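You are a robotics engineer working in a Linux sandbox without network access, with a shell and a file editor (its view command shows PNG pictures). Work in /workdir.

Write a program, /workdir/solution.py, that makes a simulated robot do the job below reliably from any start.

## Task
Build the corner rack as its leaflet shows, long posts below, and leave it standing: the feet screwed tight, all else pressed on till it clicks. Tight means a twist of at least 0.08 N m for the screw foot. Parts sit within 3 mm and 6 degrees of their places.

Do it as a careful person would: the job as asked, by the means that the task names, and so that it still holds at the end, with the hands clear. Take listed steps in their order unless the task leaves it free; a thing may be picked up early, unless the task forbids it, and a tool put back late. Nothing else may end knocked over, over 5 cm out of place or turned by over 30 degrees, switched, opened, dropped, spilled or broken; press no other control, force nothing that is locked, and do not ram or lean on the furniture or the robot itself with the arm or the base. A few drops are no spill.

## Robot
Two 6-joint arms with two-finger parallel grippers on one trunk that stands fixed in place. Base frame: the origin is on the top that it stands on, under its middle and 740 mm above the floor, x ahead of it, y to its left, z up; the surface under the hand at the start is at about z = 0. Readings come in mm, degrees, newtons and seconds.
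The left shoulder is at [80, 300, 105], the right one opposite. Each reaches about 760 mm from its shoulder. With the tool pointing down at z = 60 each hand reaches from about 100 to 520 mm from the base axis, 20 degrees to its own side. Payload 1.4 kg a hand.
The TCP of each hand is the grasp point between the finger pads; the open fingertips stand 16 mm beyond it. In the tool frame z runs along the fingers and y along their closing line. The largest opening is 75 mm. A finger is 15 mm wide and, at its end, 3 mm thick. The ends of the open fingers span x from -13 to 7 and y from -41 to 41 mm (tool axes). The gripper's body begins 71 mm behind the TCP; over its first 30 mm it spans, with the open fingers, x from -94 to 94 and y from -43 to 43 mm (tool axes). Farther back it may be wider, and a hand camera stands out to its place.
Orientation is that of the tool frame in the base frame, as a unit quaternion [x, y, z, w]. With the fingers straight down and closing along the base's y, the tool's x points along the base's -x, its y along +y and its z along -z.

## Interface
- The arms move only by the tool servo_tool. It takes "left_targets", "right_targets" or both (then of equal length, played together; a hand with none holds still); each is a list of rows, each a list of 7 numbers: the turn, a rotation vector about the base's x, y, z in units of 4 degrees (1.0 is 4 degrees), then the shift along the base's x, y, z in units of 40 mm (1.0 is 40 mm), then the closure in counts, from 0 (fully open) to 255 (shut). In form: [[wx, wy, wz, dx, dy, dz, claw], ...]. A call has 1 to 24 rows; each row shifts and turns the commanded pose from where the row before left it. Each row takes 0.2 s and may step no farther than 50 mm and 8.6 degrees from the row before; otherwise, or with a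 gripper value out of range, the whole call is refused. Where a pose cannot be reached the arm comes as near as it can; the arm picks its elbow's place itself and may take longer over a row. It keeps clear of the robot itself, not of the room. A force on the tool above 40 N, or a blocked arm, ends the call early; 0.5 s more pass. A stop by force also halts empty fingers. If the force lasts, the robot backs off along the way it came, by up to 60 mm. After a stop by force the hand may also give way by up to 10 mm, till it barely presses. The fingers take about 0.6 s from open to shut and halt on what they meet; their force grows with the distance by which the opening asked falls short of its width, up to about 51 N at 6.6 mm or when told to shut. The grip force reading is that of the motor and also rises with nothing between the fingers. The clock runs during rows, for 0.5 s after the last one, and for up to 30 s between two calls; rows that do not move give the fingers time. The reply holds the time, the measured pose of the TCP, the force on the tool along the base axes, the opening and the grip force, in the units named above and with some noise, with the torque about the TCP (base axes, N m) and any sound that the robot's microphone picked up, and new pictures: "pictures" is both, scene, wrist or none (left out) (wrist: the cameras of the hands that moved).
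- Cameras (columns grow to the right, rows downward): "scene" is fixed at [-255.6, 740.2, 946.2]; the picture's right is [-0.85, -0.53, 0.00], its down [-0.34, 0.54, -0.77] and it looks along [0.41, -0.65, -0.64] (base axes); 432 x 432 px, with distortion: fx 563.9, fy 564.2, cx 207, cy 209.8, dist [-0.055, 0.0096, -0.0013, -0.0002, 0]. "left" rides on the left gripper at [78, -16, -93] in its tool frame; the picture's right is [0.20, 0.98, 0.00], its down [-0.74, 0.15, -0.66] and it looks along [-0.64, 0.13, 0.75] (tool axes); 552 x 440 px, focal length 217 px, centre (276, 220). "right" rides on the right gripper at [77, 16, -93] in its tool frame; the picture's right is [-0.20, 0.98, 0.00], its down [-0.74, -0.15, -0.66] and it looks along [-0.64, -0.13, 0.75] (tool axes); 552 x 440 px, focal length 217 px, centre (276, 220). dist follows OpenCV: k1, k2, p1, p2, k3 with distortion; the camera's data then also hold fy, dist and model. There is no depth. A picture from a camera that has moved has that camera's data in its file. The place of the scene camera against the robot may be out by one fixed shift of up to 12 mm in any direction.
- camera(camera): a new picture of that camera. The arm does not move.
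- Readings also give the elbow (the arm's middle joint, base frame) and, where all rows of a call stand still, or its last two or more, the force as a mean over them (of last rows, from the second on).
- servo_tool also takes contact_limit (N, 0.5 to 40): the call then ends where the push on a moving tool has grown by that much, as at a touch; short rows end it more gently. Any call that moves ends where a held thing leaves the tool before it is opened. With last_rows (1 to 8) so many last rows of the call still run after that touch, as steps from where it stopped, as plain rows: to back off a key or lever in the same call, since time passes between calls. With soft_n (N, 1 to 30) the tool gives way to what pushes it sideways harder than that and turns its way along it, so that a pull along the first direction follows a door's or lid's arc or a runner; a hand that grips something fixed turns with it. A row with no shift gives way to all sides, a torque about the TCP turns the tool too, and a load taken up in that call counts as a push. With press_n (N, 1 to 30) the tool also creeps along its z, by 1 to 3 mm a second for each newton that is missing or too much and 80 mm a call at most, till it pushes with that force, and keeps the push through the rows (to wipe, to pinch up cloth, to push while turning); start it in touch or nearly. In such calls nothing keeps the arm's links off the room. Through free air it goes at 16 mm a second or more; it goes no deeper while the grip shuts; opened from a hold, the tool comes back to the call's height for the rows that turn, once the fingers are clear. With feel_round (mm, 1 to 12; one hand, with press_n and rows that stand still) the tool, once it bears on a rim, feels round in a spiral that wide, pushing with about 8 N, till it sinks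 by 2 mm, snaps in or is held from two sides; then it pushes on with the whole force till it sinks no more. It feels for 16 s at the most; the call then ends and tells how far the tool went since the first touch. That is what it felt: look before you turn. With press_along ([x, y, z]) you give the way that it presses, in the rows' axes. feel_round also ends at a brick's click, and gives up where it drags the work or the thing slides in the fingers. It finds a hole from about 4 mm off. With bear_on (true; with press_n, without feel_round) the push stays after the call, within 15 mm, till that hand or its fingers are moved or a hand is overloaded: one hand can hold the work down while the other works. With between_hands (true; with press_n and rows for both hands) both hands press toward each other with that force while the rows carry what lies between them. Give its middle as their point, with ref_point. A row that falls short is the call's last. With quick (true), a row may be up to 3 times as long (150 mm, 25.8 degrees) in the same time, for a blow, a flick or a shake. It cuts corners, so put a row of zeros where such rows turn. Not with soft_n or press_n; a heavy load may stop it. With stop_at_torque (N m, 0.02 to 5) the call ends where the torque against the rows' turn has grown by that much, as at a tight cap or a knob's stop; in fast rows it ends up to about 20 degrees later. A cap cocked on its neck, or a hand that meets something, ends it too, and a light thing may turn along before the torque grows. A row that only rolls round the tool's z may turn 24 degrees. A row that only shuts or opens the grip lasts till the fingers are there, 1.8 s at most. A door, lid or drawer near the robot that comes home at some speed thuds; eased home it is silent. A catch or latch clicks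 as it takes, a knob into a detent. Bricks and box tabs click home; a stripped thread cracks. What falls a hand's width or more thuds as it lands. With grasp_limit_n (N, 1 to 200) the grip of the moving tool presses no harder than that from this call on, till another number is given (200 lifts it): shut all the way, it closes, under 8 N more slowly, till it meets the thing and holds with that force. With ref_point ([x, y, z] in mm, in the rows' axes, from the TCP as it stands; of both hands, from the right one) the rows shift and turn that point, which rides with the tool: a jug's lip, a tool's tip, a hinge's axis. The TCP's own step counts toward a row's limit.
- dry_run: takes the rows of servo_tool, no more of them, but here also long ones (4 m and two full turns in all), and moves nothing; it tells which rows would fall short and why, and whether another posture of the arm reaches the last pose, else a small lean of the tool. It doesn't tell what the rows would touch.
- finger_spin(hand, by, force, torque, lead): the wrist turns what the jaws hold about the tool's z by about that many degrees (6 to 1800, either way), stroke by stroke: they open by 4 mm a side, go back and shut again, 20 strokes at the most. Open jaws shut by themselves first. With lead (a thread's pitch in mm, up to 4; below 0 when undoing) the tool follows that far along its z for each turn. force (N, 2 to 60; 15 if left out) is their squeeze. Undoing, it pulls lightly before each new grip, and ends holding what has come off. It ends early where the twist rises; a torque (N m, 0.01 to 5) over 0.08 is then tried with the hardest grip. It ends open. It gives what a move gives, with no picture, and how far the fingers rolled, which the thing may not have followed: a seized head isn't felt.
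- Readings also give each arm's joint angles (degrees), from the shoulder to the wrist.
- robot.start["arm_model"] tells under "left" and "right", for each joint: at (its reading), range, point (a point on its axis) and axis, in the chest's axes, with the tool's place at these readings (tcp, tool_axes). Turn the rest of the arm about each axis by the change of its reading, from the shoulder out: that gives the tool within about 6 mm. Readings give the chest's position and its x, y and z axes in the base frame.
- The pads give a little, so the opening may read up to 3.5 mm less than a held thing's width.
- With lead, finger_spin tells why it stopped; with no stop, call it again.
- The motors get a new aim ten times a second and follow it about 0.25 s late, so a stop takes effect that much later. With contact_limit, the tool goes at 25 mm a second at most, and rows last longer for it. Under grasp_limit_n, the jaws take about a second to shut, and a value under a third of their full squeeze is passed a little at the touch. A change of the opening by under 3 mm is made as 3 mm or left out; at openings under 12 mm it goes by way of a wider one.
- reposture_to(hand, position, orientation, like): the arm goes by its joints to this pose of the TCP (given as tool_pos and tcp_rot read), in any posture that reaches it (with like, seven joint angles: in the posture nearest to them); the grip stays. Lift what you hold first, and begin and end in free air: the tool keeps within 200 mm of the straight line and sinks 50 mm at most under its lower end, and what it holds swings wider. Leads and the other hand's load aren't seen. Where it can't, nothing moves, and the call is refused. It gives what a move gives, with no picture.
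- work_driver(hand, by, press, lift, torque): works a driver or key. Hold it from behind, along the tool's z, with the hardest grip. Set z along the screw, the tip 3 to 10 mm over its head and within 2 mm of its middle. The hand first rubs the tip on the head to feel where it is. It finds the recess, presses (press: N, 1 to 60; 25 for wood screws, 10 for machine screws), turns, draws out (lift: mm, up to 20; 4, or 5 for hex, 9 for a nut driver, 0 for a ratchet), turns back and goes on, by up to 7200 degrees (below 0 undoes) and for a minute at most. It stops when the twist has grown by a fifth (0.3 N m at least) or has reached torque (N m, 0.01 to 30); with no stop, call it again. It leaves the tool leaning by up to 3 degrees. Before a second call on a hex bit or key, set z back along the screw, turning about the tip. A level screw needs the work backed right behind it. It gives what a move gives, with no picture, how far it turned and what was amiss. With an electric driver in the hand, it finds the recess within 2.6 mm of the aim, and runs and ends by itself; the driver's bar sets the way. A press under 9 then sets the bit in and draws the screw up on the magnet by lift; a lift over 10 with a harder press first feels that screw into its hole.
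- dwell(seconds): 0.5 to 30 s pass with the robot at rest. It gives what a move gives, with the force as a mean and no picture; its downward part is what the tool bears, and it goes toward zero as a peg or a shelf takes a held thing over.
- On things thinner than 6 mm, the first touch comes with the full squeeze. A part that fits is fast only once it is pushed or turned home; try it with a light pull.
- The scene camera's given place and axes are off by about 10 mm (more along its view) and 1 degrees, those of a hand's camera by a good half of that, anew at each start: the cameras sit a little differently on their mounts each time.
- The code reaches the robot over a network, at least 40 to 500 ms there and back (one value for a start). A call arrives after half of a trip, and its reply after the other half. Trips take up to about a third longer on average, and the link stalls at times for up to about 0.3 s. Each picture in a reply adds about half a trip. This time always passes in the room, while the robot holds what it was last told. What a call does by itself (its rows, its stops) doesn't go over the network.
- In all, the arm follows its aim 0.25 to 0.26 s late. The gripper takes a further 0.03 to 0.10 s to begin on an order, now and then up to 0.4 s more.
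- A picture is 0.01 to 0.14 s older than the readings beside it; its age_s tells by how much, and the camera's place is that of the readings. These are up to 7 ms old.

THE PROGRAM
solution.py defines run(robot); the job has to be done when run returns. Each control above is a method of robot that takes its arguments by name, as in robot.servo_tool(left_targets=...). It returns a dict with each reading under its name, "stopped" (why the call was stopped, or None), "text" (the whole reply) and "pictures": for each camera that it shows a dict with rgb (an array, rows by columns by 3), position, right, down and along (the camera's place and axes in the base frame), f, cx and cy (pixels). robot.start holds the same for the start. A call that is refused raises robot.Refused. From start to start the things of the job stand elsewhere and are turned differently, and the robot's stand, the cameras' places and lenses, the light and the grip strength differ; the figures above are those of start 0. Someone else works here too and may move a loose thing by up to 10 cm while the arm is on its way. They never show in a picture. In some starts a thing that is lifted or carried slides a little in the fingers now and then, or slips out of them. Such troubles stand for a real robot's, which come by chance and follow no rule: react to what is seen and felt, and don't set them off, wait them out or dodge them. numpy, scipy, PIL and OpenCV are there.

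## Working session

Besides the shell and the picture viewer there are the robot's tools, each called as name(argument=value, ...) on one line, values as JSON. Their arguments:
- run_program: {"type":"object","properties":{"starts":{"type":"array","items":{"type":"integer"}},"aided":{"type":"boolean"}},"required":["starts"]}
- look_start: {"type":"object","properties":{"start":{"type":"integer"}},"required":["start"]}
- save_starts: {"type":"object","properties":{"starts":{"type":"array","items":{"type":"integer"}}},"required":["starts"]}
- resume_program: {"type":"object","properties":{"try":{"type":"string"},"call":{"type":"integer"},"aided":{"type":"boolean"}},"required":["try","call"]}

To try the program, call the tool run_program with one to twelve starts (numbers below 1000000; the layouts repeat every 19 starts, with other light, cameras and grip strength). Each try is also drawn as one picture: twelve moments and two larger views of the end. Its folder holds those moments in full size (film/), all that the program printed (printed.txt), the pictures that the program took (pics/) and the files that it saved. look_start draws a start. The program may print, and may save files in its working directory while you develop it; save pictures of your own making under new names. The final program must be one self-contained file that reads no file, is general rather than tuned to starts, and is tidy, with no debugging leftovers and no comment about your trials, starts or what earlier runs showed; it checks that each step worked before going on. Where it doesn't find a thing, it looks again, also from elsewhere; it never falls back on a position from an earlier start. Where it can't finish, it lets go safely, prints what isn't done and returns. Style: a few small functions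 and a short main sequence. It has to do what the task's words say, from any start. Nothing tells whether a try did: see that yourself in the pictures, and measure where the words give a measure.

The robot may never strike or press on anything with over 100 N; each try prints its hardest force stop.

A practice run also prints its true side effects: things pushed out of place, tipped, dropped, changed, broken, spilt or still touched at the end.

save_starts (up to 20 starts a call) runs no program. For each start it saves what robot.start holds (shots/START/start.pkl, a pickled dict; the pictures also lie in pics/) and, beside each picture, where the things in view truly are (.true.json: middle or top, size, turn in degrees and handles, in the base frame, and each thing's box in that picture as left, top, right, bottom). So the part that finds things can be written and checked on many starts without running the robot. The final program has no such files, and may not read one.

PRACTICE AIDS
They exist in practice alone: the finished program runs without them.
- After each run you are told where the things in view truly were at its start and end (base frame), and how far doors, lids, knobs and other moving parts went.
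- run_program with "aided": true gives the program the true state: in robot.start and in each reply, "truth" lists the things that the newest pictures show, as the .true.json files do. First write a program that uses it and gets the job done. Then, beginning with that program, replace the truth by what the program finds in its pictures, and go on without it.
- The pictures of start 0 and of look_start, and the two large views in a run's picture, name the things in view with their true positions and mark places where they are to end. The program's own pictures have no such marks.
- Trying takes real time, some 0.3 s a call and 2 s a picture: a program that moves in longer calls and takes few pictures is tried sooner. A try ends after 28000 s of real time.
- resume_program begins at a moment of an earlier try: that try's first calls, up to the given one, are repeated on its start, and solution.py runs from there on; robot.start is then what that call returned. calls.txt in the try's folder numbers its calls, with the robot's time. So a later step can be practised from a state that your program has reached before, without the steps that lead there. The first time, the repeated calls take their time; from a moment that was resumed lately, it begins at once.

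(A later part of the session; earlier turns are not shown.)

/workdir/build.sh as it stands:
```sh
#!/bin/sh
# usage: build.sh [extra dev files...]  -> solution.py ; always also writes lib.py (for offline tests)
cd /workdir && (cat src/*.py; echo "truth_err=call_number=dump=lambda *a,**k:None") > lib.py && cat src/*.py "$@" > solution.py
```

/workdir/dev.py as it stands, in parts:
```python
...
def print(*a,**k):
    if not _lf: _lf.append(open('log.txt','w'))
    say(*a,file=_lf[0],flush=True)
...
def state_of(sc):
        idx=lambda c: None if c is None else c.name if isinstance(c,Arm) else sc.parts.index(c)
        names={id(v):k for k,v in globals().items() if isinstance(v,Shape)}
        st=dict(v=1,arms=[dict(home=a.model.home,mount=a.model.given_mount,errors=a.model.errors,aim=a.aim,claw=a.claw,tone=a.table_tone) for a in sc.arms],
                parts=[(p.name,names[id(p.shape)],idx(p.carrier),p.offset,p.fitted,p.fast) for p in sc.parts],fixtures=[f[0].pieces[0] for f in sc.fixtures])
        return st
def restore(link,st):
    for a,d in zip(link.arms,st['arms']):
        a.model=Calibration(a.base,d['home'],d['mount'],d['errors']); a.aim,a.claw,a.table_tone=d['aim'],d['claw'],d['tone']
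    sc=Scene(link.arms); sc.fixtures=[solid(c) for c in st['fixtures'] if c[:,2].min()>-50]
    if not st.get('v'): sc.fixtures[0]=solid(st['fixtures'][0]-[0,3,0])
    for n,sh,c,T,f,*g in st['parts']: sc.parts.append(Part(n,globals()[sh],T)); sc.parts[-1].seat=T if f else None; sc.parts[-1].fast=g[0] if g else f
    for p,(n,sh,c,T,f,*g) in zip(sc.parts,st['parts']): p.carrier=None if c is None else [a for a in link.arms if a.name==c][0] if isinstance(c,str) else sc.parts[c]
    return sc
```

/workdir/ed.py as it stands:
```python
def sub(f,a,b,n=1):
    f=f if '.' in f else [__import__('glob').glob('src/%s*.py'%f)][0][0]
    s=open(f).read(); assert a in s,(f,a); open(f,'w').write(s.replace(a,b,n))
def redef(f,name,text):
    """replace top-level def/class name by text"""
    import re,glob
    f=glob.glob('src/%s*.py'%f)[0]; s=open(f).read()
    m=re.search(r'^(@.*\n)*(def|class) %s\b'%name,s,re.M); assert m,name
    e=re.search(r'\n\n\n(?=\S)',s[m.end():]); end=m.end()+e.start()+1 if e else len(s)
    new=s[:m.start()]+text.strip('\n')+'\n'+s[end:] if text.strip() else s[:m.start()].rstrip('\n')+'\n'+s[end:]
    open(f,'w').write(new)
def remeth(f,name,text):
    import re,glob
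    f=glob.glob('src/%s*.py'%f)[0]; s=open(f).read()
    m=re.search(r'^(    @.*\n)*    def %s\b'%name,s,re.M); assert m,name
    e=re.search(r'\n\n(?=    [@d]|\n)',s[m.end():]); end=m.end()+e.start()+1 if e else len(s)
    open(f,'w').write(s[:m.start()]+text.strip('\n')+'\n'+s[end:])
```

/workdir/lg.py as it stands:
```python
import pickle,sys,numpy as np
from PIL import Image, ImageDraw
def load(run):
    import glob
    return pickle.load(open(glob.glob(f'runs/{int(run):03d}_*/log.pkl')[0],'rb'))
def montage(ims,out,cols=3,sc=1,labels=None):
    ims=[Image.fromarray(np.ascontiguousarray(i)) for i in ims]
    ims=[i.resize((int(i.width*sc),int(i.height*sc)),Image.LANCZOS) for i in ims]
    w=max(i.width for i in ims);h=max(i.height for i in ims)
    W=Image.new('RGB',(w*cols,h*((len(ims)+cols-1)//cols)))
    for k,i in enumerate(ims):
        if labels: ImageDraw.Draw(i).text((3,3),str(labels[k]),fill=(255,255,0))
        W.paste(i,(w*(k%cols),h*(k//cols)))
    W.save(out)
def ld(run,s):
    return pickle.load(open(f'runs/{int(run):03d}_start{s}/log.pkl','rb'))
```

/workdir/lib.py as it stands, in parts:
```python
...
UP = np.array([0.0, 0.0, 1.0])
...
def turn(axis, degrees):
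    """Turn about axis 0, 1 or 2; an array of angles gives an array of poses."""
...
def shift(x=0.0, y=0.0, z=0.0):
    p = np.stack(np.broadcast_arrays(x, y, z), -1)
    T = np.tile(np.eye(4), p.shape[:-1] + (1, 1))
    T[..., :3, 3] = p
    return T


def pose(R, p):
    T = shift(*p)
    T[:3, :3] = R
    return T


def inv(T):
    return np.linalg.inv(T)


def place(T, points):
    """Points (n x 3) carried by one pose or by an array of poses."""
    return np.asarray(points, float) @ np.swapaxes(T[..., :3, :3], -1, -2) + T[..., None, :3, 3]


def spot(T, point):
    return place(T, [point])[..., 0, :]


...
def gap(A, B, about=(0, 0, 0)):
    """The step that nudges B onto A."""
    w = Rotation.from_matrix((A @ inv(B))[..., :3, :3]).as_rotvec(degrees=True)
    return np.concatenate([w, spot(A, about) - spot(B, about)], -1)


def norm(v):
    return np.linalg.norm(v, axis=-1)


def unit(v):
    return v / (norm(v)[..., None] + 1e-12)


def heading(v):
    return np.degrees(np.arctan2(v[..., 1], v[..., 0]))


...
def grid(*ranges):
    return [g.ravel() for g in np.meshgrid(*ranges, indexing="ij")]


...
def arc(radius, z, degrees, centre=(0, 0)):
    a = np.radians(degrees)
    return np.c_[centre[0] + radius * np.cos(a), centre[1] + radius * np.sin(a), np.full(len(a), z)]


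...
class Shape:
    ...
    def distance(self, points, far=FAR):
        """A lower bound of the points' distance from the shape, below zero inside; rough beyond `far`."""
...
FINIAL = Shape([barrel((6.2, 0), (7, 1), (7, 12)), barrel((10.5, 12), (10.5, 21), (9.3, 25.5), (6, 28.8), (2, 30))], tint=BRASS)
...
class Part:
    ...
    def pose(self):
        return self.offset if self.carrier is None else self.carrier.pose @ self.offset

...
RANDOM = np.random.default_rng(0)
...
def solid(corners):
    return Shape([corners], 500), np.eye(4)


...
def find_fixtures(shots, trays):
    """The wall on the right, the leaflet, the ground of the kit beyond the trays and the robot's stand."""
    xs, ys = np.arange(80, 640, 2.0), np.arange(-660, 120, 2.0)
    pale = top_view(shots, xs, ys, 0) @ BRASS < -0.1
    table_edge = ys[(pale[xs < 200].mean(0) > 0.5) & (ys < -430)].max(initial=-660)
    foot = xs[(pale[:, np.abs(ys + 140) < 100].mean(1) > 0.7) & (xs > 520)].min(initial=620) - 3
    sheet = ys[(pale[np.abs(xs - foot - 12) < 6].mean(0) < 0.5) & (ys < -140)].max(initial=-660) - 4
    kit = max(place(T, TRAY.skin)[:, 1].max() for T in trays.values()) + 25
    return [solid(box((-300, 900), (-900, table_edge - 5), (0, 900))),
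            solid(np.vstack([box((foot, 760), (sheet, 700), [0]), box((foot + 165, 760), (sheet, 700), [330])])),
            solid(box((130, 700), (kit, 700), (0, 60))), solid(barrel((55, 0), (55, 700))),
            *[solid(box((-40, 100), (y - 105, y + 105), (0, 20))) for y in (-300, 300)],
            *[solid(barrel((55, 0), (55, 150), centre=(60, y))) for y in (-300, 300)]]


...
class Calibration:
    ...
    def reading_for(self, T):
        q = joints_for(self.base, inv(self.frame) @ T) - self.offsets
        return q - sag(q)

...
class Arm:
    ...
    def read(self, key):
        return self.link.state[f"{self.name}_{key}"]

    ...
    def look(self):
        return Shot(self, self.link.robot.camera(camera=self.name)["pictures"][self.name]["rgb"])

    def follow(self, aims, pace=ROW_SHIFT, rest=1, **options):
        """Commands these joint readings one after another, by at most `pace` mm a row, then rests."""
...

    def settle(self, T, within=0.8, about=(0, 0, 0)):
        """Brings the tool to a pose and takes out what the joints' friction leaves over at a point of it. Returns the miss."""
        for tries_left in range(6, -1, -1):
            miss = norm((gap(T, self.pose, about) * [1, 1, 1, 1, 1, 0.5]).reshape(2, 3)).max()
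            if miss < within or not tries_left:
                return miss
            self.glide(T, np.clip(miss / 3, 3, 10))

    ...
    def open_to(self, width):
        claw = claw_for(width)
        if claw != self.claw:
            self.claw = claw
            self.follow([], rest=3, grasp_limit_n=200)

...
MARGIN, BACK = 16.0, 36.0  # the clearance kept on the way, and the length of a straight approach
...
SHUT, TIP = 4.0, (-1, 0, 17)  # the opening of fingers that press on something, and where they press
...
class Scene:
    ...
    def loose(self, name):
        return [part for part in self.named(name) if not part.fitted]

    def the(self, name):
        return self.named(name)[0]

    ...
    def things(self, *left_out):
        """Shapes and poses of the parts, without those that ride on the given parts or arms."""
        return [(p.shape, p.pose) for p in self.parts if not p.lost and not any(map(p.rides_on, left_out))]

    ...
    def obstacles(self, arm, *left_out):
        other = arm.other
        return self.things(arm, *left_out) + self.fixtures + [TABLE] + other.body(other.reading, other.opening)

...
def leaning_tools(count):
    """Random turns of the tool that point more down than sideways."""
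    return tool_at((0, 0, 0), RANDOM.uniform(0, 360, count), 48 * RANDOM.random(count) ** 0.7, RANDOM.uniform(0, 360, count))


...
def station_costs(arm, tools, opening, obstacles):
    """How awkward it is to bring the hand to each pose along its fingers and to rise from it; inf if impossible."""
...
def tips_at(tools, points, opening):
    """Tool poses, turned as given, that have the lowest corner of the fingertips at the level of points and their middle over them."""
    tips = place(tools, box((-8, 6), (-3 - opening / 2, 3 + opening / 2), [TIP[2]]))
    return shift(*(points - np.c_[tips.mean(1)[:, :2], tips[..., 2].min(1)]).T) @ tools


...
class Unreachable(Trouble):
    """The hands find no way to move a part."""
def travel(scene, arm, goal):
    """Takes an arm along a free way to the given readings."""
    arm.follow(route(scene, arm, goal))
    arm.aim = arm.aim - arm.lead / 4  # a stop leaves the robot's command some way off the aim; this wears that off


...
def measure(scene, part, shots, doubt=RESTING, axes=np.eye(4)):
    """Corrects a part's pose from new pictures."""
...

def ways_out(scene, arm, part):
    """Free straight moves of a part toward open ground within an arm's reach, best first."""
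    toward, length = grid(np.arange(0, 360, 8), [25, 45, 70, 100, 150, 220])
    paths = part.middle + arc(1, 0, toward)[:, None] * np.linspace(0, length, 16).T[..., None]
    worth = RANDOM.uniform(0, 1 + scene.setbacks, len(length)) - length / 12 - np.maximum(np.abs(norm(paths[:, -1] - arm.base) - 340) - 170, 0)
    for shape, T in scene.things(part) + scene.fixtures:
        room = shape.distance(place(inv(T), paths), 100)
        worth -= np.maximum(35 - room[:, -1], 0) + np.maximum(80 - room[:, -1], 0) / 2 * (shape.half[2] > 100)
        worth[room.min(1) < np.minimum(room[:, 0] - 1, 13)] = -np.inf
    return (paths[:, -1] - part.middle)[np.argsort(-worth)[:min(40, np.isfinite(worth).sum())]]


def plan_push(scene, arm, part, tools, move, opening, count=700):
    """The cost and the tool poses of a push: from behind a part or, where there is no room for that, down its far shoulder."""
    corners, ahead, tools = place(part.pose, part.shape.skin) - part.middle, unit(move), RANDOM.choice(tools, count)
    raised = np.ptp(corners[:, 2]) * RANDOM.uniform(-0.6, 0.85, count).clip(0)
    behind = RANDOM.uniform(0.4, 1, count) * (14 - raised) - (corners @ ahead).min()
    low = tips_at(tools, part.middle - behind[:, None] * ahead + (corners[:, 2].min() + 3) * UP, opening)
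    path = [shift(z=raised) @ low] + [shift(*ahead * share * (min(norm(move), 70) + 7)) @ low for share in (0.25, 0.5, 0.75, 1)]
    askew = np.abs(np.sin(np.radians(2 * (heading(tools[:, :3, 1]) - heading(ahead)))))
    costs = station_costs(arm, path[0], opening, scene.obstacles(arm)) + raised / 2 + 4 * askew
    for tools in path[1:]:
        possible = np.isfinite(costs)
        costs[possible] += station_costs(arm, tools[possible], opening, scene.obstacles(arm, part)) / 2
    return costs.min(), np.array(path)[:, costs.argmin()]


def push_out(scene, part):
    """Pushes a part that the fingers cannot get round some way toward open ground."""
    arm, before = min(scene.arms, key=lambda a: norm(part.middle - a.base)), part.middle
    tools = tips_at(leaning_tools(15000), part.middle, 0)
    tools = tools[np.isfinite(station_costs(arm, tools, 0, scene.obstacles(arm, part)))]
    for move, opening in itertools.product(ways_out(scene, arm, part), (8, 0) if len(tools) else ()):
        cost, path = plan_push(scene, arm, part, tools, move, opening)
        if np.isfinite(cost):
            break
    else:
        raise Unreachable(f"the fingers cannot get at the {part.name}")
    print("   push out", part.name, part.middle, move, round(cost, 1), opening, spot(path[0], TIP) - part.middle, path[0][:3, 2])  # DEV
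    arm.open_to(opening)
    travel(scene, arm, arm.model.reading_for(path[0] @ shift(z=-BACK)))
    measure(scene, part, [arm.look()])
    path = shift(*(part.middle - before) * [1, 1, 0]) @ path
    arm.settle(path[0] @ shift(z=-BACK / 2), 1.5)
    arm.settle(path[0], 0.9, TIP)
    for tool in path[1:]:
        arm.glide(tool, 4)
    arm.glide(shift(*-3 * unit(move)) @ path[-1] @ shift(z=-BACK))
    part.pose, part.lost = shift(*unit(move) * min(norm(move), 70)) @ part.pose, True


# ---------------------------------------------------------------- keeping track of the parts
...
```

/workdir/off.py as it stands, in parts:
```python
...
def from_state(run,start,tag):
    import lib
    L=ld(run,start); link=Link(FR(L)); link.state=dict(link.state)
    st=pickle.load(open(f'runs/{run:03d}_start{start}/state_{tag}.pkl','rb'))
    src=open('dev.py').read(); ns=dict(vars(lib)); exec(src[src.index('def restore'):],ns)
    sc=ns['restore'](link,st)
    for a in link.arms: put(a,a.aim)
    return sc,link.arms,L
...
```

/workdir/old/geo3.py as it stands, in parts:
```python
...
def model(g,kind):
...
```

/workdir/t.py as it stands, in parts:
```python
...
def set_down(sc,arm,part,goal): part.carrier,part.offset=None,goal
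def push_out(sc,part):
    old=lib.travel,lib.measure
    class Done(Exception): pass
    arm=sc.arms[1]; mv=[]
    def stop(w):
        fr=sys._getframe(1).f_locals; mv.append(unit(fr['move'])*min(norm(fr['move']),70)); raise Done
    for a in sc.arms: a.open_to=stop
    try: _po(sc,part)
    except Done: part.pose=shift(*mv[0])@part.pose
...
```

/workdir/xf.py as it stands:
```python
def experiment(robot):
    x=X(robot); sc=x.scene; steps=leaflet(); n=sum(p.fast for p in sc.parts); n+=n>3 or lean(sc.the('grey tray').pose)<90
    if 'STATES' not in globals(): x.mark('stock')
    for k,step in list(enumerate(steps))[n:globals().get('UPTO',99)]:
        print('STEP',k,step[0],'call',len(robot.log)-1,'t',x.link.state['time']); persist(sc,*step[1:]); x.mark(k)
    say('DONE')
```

```bash
cd /workdir; python3 - <<'E'
from ed import *
sub('d','table_edge - 5','table_edge - 2')
redef('h_sk','ways_out','''def ways_out(scene, arm, part):
    """Free straight moves of a part toward open ground within an arm's reach, best first."""
    toward, length = grid(np.arange(0, 360, 8), [25, 45, 70, 100, 150, 220])
    paths = part.middle + arc(1, 0, toward)[:, None] * np.linspace(0, length, 16).T[..., None]
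    worth = RANDOM.uniform(0, 1 + scene.setbacks, len(length)) - length / 12 - np.maximum(np.abs(norm(paths[:, -1] - arm.base) - 340) - 170, 0)
    for shape, T in scene.things(part) + scene.fixtures:
        room = shape.distance(place(inv(T), paths), 100)
        worth -= np.maximum(35 - room[:, -1], 0) + np.maximum(80 - room[:, -1], 0) / 2 * (shape.half[2] > 100)
        worth[room.min(1) < np.minimum(room[:, 0] - 1, 13)] = -np.inf
    order = np.argsort(-worth)[:np.isfinite(worth).sum()]
    order = order[np.sort(np.unique(toward[order], return_index=True)[1])]
    return arc(np.minimum(length[order], 70), 0, toward[order])
''')
redef('h_sk','plan_push','''def plan_push(scene, arm, part, tools, move, count=700):
    """The pose, turned like one of some tools, from which the fingertips best push a part along; None if there is none."""
    corners, ahead = place(part.pose, part.shape.skin) - part.middle, unit(move)
    behind, aside = RANDOM.uniform([6, -9], [14, 9], (count, 2)).T
    points = np.c_[(corners @ ahead).min() - behind, aside, np.full(count, corners[:, 2].min() + 3)]
    starts = tips_at(RANDOM.choice(tools, count), part.middle + place(turn(2, heading(ahead)), points), SHUT)
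    askew = np.abs(np.sin(np.radians(2 * (heading(starts[:, :3, 1]) - heading(ahead)))))
    costs = station_costs(arm, starts, SHUT, scene.obstacles(arm)) + np.abs(aside) / 2 + 4 * askew
    for share in (0.3, 0.65, 1):
        possible = np.isfinite(costs)
        costs[possible] += station_costs(arm, shift(*share * (move + 7 * ahead)) @ starts[possible], SHUT, scene.obstacles(arm, part)) / 2
    return starts[costs.argmin()] if np.isfinite(costs.min()) else None
''')
redef('h_sk','push_out','''def push_out(scene, part):
    """Pushes a part that the fingers cannot get round some way toward open ground."""
    arm, before = min(scene.arms, key=lambda a: norm(part.middle - a.base)), part.middle
    tools = tips_at(leaning_tools(15000), part.middle, SHUT)
    tools = np.vstack([tools[np.isfinite(station_costs(arm, tools, SHUT, scene.obstacles(arm, part)))], tools[:20]])
    for move in ways_out(scene, arm, part):
        tool = plan_push(scene, arm, part, tools, move)
        if tool is not None:
            break
    else:
        raise Unreachable(f"the fingers cannot get at the {part.name}")
    print("   push out", part.name, part.middle, round(heading(part.pose[:3, 2])), move, spot(tool, TIP) - part.middle, tool[:3, 2])  # DEV
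    arm.open_to(SHUT)
    travel(scene, arm, arm.model.reading_for(tool @ shift(z=-BACK)))
    measure(scene, part, [arm.look()])
    tool = shift(*(part.middle - before) * [1, 1, 0]) @ tool
    path = [tool @ shift(z=-back) for back in (18, 12, 6, 0)] + [shift(*unit(move) * run) @ tool for run in np.arange(6, norm(move) + 10, 6)]
    for tool in path:
        if arm.settle(tool, 2, TIP, tries=3) > 4:
            print("      blocked", gap(tool, arm.pose, TIP), arm.read("ft_force"))  # DEV
            break
    arm.follow([arm.model.reading_for(shift(*-2 * unit(move)) @ arm.pose @ shift(z=-back)) for back in (0, BACK / 2, BACK)], 10)
    part.pose, part.lost = shift(*move) @ part.pose, True
''')
sub('f','def settle(self, T, within=0.8, about=(0, 0, 0)):','def settle(self, T, within=0.8, about=(0, 0, 0), tries=6):')
sub('f','range(6, -1, -1)','range(tries, -1, -1)')
s=open('t.py').read()
s=s.replace("mv.append(unit(fr['move'])*min(norm(fr['move']),70))","mv.append(fr['move'])")
open('t.py','w').write(s)
s=open('dev.py').read()
s=s.replace("    if not st.get('v'): sc.fixtures[0]=solid(st['fixtures'][0]-[0,3,0])\n","    if st.get('v')==1: sc.fixtures[0]=solid(st['fixtures'][0]+[0,3,0])\n").replace("st=dict(v=1,","st=dict(v=2,")
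open('dev.py','w').write(s)
E
./build.sh dev.py state.py xf.py; cat > ta.py <<'E'
from off import *
import sys
sc,arms,L=from_state(34,47,13); arm=arms[1]
f=sc.loose('finial')[0]; print(sc.fixtures[0][0].pieces[0][:,1].max())
for x,y,h in [(188,-442,0),(188,-442,45),(188,-438,90),(188,-438,-90),(160,-442,0),(135,-435,0),(300,-442,0),(300,-438,90),(520,-442,0),(229,-433,80),(400,-405,0),(400,-420,60),(120,-442,0),(560,-442,0)][int(sys.argv[1])::2]:
    f.pose=shift(x,y)@turn(2,h)@turn(1,90)@shift(*-FINIAL.middle); f.pose=shift(z=10.5)@f.pose
    t=time.time(); n=0
    tools = tips_at(leaning_tools(15000), f.middle, SHUT)
    tools = np.vstack([tools[np.isfinite(station_costs(arm, tools, SHUT, sc.obstacles(arm, f)))],tools[:20]])
    for move in ways_out(sc,arm,f):
        n+=1; p=plan_push(sc,arm,f,tools,move)
        if p is not None: break
    print(x,y,h,len(tools),'n',n,'%.0f s'%(time.time()-t),move,*(() if p is None else (spot(p,TIP)-f.middle,p[:3,2],p[:3,1])),flush=True)
E
python3 ta.py 0 & python3 ta.py 1; wait; cat /tmp/t1.txt /tmp/t2.txt | grep "START\|OK\|FAIL" | tail -n 40 | paste - - | cut -c1-100 | tail -20 | grep -v "OK"; grep -A12 "START 2 " /tmp/t2.txt | cut -c1-150
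```

```text
-454.0
188 -442 45 59 n 19 27 s [-23.5   8.6   0. ] [25.9 -0.5 -4.8] [ 0.  -0.4 -0.9] [-0.3  0.9 -0.4]
-454.0
188 -442 0 59 n 21 28 s [-24.5   5.2   0. ] [29.6  1.6 -4.8] [ 0.  -0.4 -0.9] [-0.3  0.9 -0.4]
188 -438 -90 71 n 13 20 s [-20.2  14.7   0. ] [23.4 -6.2 -4.3] [ 0.  -0.4 -0.9] [-0.4  0.8 -0.4]
188 -438 90 69 n 13 20 s [-20.2  14.7   0. ] [20.8 -6.8 -4.3] [ 0.  -0.4 -0.9] [-0.4  0.8 -0.4]
135 -435 0 44 n 19 30 s [-24.5  -5.2   0. ] [25.1  6.8 -4.1] [-0.2 -0.4 -0.9] [-0.6  0.8 -0.2]
160 -442 0 42 n 22 30 s [-24.5   5.2   0. ] [27.5  2.3 -4.1] [-0.1 -0.4 -0.9] [-0.6  0.8 -0.3]
300 -442 0 231 n 1 6 s [-65.8  23.9   0. ] [26.7 -3.4 -4.5] [ 0.1 -0.5 -0.9] [ 0.1  0.9 -0.5]
300 -438 90 290 n 1 6 s [-65.8  23.9   0. ] [20.6 -7.2 -4.5] [ 0.  -0.5 -0.9] [ 0.1  0.9 -0.5]
229 -433 80 176 n 8 12 s [-44.    9.4   0. ] [21.2 -7.6 -4.5] [-0.  -0.4 -0.9] [-0.3  0.9 -0.4]
520 -442 0 43 n 22 19 s [-69.8   4.9   0. ] [25.6 -5.6 -4. ] [ 0.2 -0.4 -0.9] [ 0.1  0.9 -0.4]
400 -420 60 358 n 1 7 s [-24.9   1.7   0. ] [25.3 -1.5 -3.3] [ 0.3 -0.4 -0.9] [ 0.1  0.9 -0.4]
400 -405 0 93 n 1 7 s [70.  0.  0.] [-28.9  -7.   -2.6] [ 0.5 -0.2 -0.8] [-0.1  1.  -0.3]
560 -442 0 36 n 10 9 s [-39.7  21.1   0. ] [29.4 -5.5 -2.3] [ 0.4 -0.5 -0.8] [ 0.1  0.9 -0.5]
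120 -442 0 29 n 23 12 s [-15.4  19.7   0. ]
== START 2 rail [ 515.4 -361.7   14.3]	   FAIL the fingers cannot get round the finial
== START 2 rail [ 515.4 -361.7   14.3]
   site 420 -60 120 6.5 22.9 [(4.3, inf), (2.1, inf), (1.8, inf), (inf, 11.1), (inf, 11.1), (inf, 10.9)]
   relocate finial right [244.4 -46.5  10.5] [202.9 -42.9  10.5] [10.   9.6 10.6 10.6  9.5  8.9  8.5  8.9  9.   8.5]
   handover 1.095784635193493 1.095784635193493 [288.7  25.8 184.8] [-0.2  1.  -0. ] 1.27807280261531
== long post right [ 438.1 -254.5   58.9] 1.2 tilt 28
== long post right [ 438.  -310.5   58.8] 1.0 tilt 20
== long post right [ 438.  -366.5   58.7] 1.5 tilt 36
== pink tray right [208.7 154.   15. ] 1.8 tilt 34
== short post right [ 382.  -366.4   42.6] 1.6 tilt 28
== short post right [ 382.1 -310.4   42.7] 1.4 tilt 28
== short post right [ 382.1 -254.4   42.8] 1.9 tilt 44
== white tray right [445.9 185.8  15. ] 2.1 tilt 34
   relocate finial right [ 215.3 -210.2   10.5] [ 269.1 -137.7   10.5] [13.9 17.3 16.4 15.  11.6 13.1 10.3 11.6  9.  14.6]
```

```bash
cd /workdir; python3 - <<'E'
from ed import *
sub('d','table_edge - 2','table_edge')
sub('h_sk','''    worth = RANDOM.uniform(0, 1 + scene.setbacks, len(length)) - length / 12 - np.maximum(np.abs(norm(paths[:, -1] - arm.base) - 340) - 170, 0)
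''','''    reach = norm(paths[:, -1] - arm.base)
    worth = RANDOM.uniform(0, 3 + 3 * scene.setbacks, len(length)) - length / 12 - np.maximum(np.abs(reach - 340) - 170, 0)
''')
sub('h_sk','''        worth -= np.maximum(35 - room[:, -1], 0) + np.maximum(80 - room[:, -1], 0) / 2 * (shape.half[2] > 100)
''','''        worth -= np.maximum(35 - room[:, -1], 0)
        if shape.half[2] > 100:  # the hand needs more room beside a wall, most of all close to its own arm
            worth -= np.maximum(80 - room[:, -1], 0) / 2 + 40 * ((room[:, -1] < 30) & (reach < 230))
''')
s=open('dev.py').read()
s=s.replace("if st.get('v')==1: sc.fixtures[0]=solid(st['fixtures'][0]+[0,3,0])","if st.get('v')!=2: sc.fixtures[0]=solid(st['fixtures'][0]+[0,5 if st.get('v') else 2,0])")
open('dev.py','w').write(s)
E
./build.sh dev.py state.py xf.py; python3 ta.py 0 & python3 ta.py 1; wait
```

```text
-452.0
188 -442 45 49 n 22 24 s [-24.5   5.2   0. ] [26.9  1.7 -4.4] [ 0.1 -0.4 -0.9] [-0.5  0.7 -0.4]
-452.0
188 -442 0 49 n 22 24 s [-24.5   5.2   0. ] [28.3  1.4 -4.4] [ 0.1 -0.4 -0.9] [-0.5  0.7 -0.4]
188 -438 90 54 n 22 22 s [-24.5   5.2   0. ] [23.7 -3.2 -4.3] [ 0.  -0.4 -0.9] [-0.4  0.8 -0.4]
188 -438 -90 54 n 22 23 s [-24.5   5.2   0. ] [24.3 -3.3 -4.3] [ 0.  -0.4 -0.9] [-0.4  0.8 -0.4]
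160 -442 0 39 n 23 21 s [-24.9   1.7   0. ] [28.5 -3.4 -4.2] [-0.  -0.5 -0.9] [-0.3  0.8 -0.4]
135 -435 0 38 n 24 24 s [-24.9  -1.7   0. ] [24.9  1.8 -3.6] [-0.2 -0.4 -0.9] [-0.6  0.8 -0.2]
300 -438 90 258 n 2 7 s [-68.5  14.6   0. ] [20.5 -3.6 -4.3] [-0.1 -0.5 -0.9] [-0.1  0.9 -0.5]
300 -442 0 220 n 11 14 s [-68.5  14.6   0. ] [26.6 -3.5 -4.7] [-0.  -0.5 -0.9] [-0.   0.9 -0.5]
229 -433 80 149 n 13 17 s [43.3 12.4  0. ] [-22.6  -3.9  -4.6] [ 0.2 -0.4 -0.9] [-0.2  0.9 -0.4]
520 -442 0 37 n 23 19 s [25.  0.  0.]
400 -420 60 311 n 1 7 s [-24.5   5.2   0. ] [24.6 -4.2 -4.1] [ 0.2 -0.4 -0.9] [ 0.1  0.9 -0.4]
400 -405 0 78 n 1 6 s [70.  0.  0.] [-28.5  -7.6  -3.7] [ 0.4 -0.2 -0.9] [-0.   1.  -0.2]
560 -442 0 37 n 20 14 s [22.8 10.2  0. ] [-28.1  -4.5  -2. ] [ 0.4 -0.5 -0.8] [ 0.3  0.8 -0.4]
120 -442 0 30 n 23 15 s [-20.2  14.7   0. ]
```

```bash
cd /workdir; cat > tb.py <<'E'
from off import *
sc,arms,L=from_state(34,47,13); arm=arms[1]
f=sc.loose('finial')[0]
for x,y,h,mv in [(188,-442,0,(45,3,0)),(520,-442,0,(-70,5,0))]:
    f.pose=shift(x,y)@turn(2,h)@turn(1,90)@shift(*-FINIAL.middle); f.pose=shift(z=10.5)@f.pose
    print(ways_out(sc,arm,f)[:23,:2].round().tolist())
    mv=np.array(mv,float); ahead=unit(mv)
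    for side in (0,4,8):
        T=tips_at(leaning_tools(15000),np.array([x,y+side,3])-28*ahead,SHUT)
        c=station_costs(arm,T,SHUT,sc.obstacles(arm)); T=T[np.isfinite(c)]; out=[len(T)]
        for share in (0.3,0.65,1):
            out.append(np.isfinite(station_costs(arm,shift(*share*(mv+7*ahead))@T,SHUT,sc.obstacles(arm,f))).sum())
        print(x,side,out)
print(sc.the('block').middle, sc.the('guard rail').middle)
E
python3 tb.py
```

```text
[[8.0, 44.0], [22.0, 67.0], [2.0, 45.0], [-6.0, 24.0], [-3.0, 25.0], [20.0, 40.0], [-9.0, 23.0], [-12.0, 22.0], [14.0, 21.0], [38.0, 24.0], [30.0, 33.0], [34.0, 29.0], [-28.0, 35.0], [67.0, 19.0], [64.0, 28.0], [-32.0, 31.0], [-36.0, 26.0], [69.0, 10.0], [-40.0, 21.0], [70.0, 0.0], [-66.0, 24.0], [-24.0, 5.0], [-25.0, 2.0]]
188 0 [0, np.int64(0), np.int64(0), np.int64(0)]
188 4 [1, np.int64(0), np.int64(0), np.int64(0)]
188 8 [15, np.int64(8), np.int64(7), np.int64(1)]
[[39.0, 58.0], [31.0, 63.0], [47.0, 52.0], [34.0, 29.0], [22.0, 67.0], [38.0, 24.0], [-3.0, 25.0], [-6.0, 24.0], [-9.0, 23.0], [1.0, 25.0], [4.0, 25.0], [-12.0, 22.0], [-15.0, 20.0], [-40.0, 21.0], [-36.0, 26.0], [-18.0, 17.0], [41.0, 18.0], [-66.0, 24.0], [-68.0, 15.0], [24.0, 7.0], [25.0, 3.0], [-70.0, 5.0], [25.0, 0.0]]
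520 0 [10, np.int64(1), np.int64(3), np.int64(8)]
520 4 [19, np.int64(2), np.int64(9), np.int64(16)]
520 8 [27, np.int64(6), np.int64(14), np.int64(20)]
[ 374.9 -311.6   10.5] [ 487.  -309.9   28. ]
```

```bash
cd /workdir; python3 - <<'E'
from ed import *
sub('h_sk','''            worth -= np.maximum(80 - room[:, -1], 0) / 2 + 40 * ((room[:, -1] < 30) & (reach < 230))
''','''            worth -= np.where((room[:, -1] < 30) & (reach < 230), np.inf, np.maximum(80 - room[:, -1], 0) / 2)
''')
redef('h_sk','plan_push','''def plan_push(scene, arm, part, tools, move, on_top, count=700):
    """The fingertips' way, turned like one of some tools, to push a part along or else to roll it by its top; None if there is none."""
    corners, ahead = place(part.pose, part.shape.skin) - part.middle, unit(move)
    if on_top:
        spots, stroke = RANDOM.uniform([-3, -1, -2.5], [-1, 1, -1], (count, 3)) + corners[:, 2].max() * UP, 12
    else:
        spots, stroke = RANDOM.uniform([-14, -9, 3], [-6, 9, 3], (count, 3)) + [(corners @ ahead).min(), 0, corners[:, 2].min()], norm(move) + 7
    starts = tips_at(RANDOM.choice(tools, count), part.middle + place(turn(2, heading(ahead)), spots), SHUT)
    askew = np.abs(np.sin(np.radians(2 * (heading(starts[:, :3, 1]) - heading(ahead)))))
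    costs = station_costs(arm, starts, SHUT, scene.obstacles(arm, *[part] * on_top)) + np.abs(spots[:, 1]) / 2 + 4 * askew
    for share in (0.3, 0.65, 1):
        possible = np.isfinite(costs)
        costs[possible] += station_costs(arm, shift(*share * stroke * ahead) @ starts[possible], SHUT, scene.obstacles(arm, part)) / 2
    return shift(*np.outer(ahead, np.arange(0, stroke + 3, 6))) @ starts[costs.argmin()] if np.isfinite(costs.min()) else None
''')
redef('h_sk','push_out','''def push_out(scene, part):
    """Pushes a part that the fingers cannot get round some way toward open ground."""
    arm, before = min(scene.arms, key=lambda a: norm(part.middle - a.base)), part.middle
    tools = tips_at(leaning_tools(15000), part.middle + 4 * UP, SHUT)
    tools = np.vstack([tools[np.isfinite(station_costs(arm, tools, SHUT, scene.obstacles(arm, part)))], tools[:20]])
    for on_top, move in itertools.product((False, True), ways_out(scene, arm, part)):
        way = plan_push(scene, arm, part, tools, move, on_top)
        if way is not None:
            break
    else:
        raise Unreachable(f"the fingers cannot get at the {part.name}")
    print("   push out", part.name, part.middle, round(heading(part.pose[:3, 2])), on_top, move, spot(way[0], TIP) - part.middle, way[0][:3, 2])  # DEV
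    arm.open_to(SHUT)
    travel(scene, arm, arm.model.reading_for(way[0] @ shift(z=-BACK)))
    measure(scene, part, [arm.look()])
    way = shift(*(part.middle - before) * [1, 1, 0]) @ way
    for tool in np.vstack([way[0] @ shift(z=[-18, -12, -6]), way]):
        if arm.settle(tool, 2, TIP, tries=3) > 4:
            print("      blocked", gap(tool, arm.pose, TIP), arm.read("ft_force"))  # DEV
            break
    arm.follow(arm.model.reading_for(arm.pose @ shift(z=[0, -BACK / 2, -BACK])), 10)
    part.pose, part.lost = shift(*gap(way[-1], way[0])[3:]) @ part.pose, True
''')
s=open('t.py').read()
s=s.replace("mv.append(fr['move'])","mv.append(unit(fr['move'])*6 if fr['on_top'] else fr['move'])")
open('t.py','w').write(s)
E
./build.sh dev.py state.py xf.py
```

```text
(no output)
```

resume_program(try="034_start47", call=916, aided=true)

```text
start 47: the program ran to its end; ended at 3840 s after 750 calls; force stops 0; side effects: none; picture: runs/036_start47/film.png
truly, at the start (base frame, mm): grey corner tray middle [304.0, -87.0, 15.0], turned 92.0 degrees; screw foot middle [270.0, -254.0, 23.0], turned -90.0 degrees; screw foot middle [270.0, -310.0, 23.0], turned -90.0 degrees; screw foot middle [270.0, -366.0, 23.0], turned -90.0 degrees; long post middle [438.0, -254.0, 59.0], turned -90.0 degrees; long post middle [438.0, -310.0, 59.0], turned -90.0 degrees; long post middle [438.0, -366.0, 59.0], turned -90.0 degrees; pink corner tray middle [233.0, 147.0, 15.0], turned -98.0 degrees; short post middle [382.0, -254.0, 43.0], turned -90.0 degrees; short post middle [382.0, -310.0, 43.0], turned -90.0 degrees; short post middle [382.0, -366.0, 43.0], turned -90.0 degrees; white corner tray middle [461.0, 165.0, 15.0], turned -89.0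 degrees; post finial middle [174.0, -94.0, 11.0], turned -153.0 degrees; post finial middle [230.0, -432.0, 11.0], turned -86.0 degrees; post finial middle [466.0, -207.0, 11.0], turned -89.0 degrees; guard rail middle [489.0, -310.0, 30.0], turned -90.0 degrees
truly, at the end (base frame, mm): grey corner tray middle [375.0, -77.0, 31.0], turned -120.0 degrees; screw foot middle [397.0, 15.0, 14.0], turned 19.0 degrees; screw foot middle [430.0, -109.0, 14.0], turned 58.0 degrees; screw foot middle [307.0, -142.0, 14.0], turned 74.0 degrees; long post middle [430.0, -109.0, 86.0], turned -60.0 degrees; long post middle [307.0, -142.0, 86.0], turned -14.0 degrees; long post middle [397.0, 15.0, 86.0], turned -29.0 degrees; pink corner tray middle [375.0, -77.0, 141.0], turned -120.0 degrees; short post middle [396.0, 15.0, 180.0], turned -119.0 degrees; short post middle [307.0, -142.0, 180.0], turned -60.0 degrees; short post middle [430.0, -109.0, 181.0], turned -60.0 degrees; white corner tray middle [375.0, -77.0, 220.0], turned -120.0 degrees; post finial middle [307.0, -142.0, 239.0], turned -113.0 degrees; post finial middle [149.0, -446.0, 11.0], turned -73.0 degrees; post finial middle [430.0, -109.0, 239.0], turned -114.0 degrees; guard rail middle [489.0, -311.0, 30.0], turned -90.0 degrees
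EXC Trouble('the fingers cannot get round the finial') ['persist', 'persist', 'press_on', 'put_in', 'take_for', 'lay_ready', 'free_up']
calls 751 real 1372
```

```bash
cd /workdir && ls && wc -l src/*
```

```text
__pycache__
build.sh
cache
dev.py
e1.py
e2.py
ed.py
ev.py
ev2.py
ev3.py
fr.py
lg.py
lib.py
m.png
off.py
old
pics
pl.py
runs
seq.py
shots
solution.py
src
st.py
start0
state.py
stocks.py
t.py
t2.py
t3.py
t4.py
t5.py
t6.py
t7.py
t_find.py
t_rd.py
ta.py
tab.py
tb.py
top.py
tr.py
v
v.py
w.sh
x1.py
x2.py
x3.py
x4.py
x5.py
x6.py
x7.py
x8.py
x9.py
xf.py
   140 src/a_geo.py
   214 src/b_shapes.py
   214 src/c_vision.py
   170 src/d_find.py
   116 src/e_calib.py
   169 src/f_arm.py
   290 src/g_plan.py
   259 src/h_skills.py
   108 src/h_stock.py
   165 src/i_feet.py
    43 src/j_flip.py
   232 src/k_rack.py
    76 src/l_main.py
  2196 total
```

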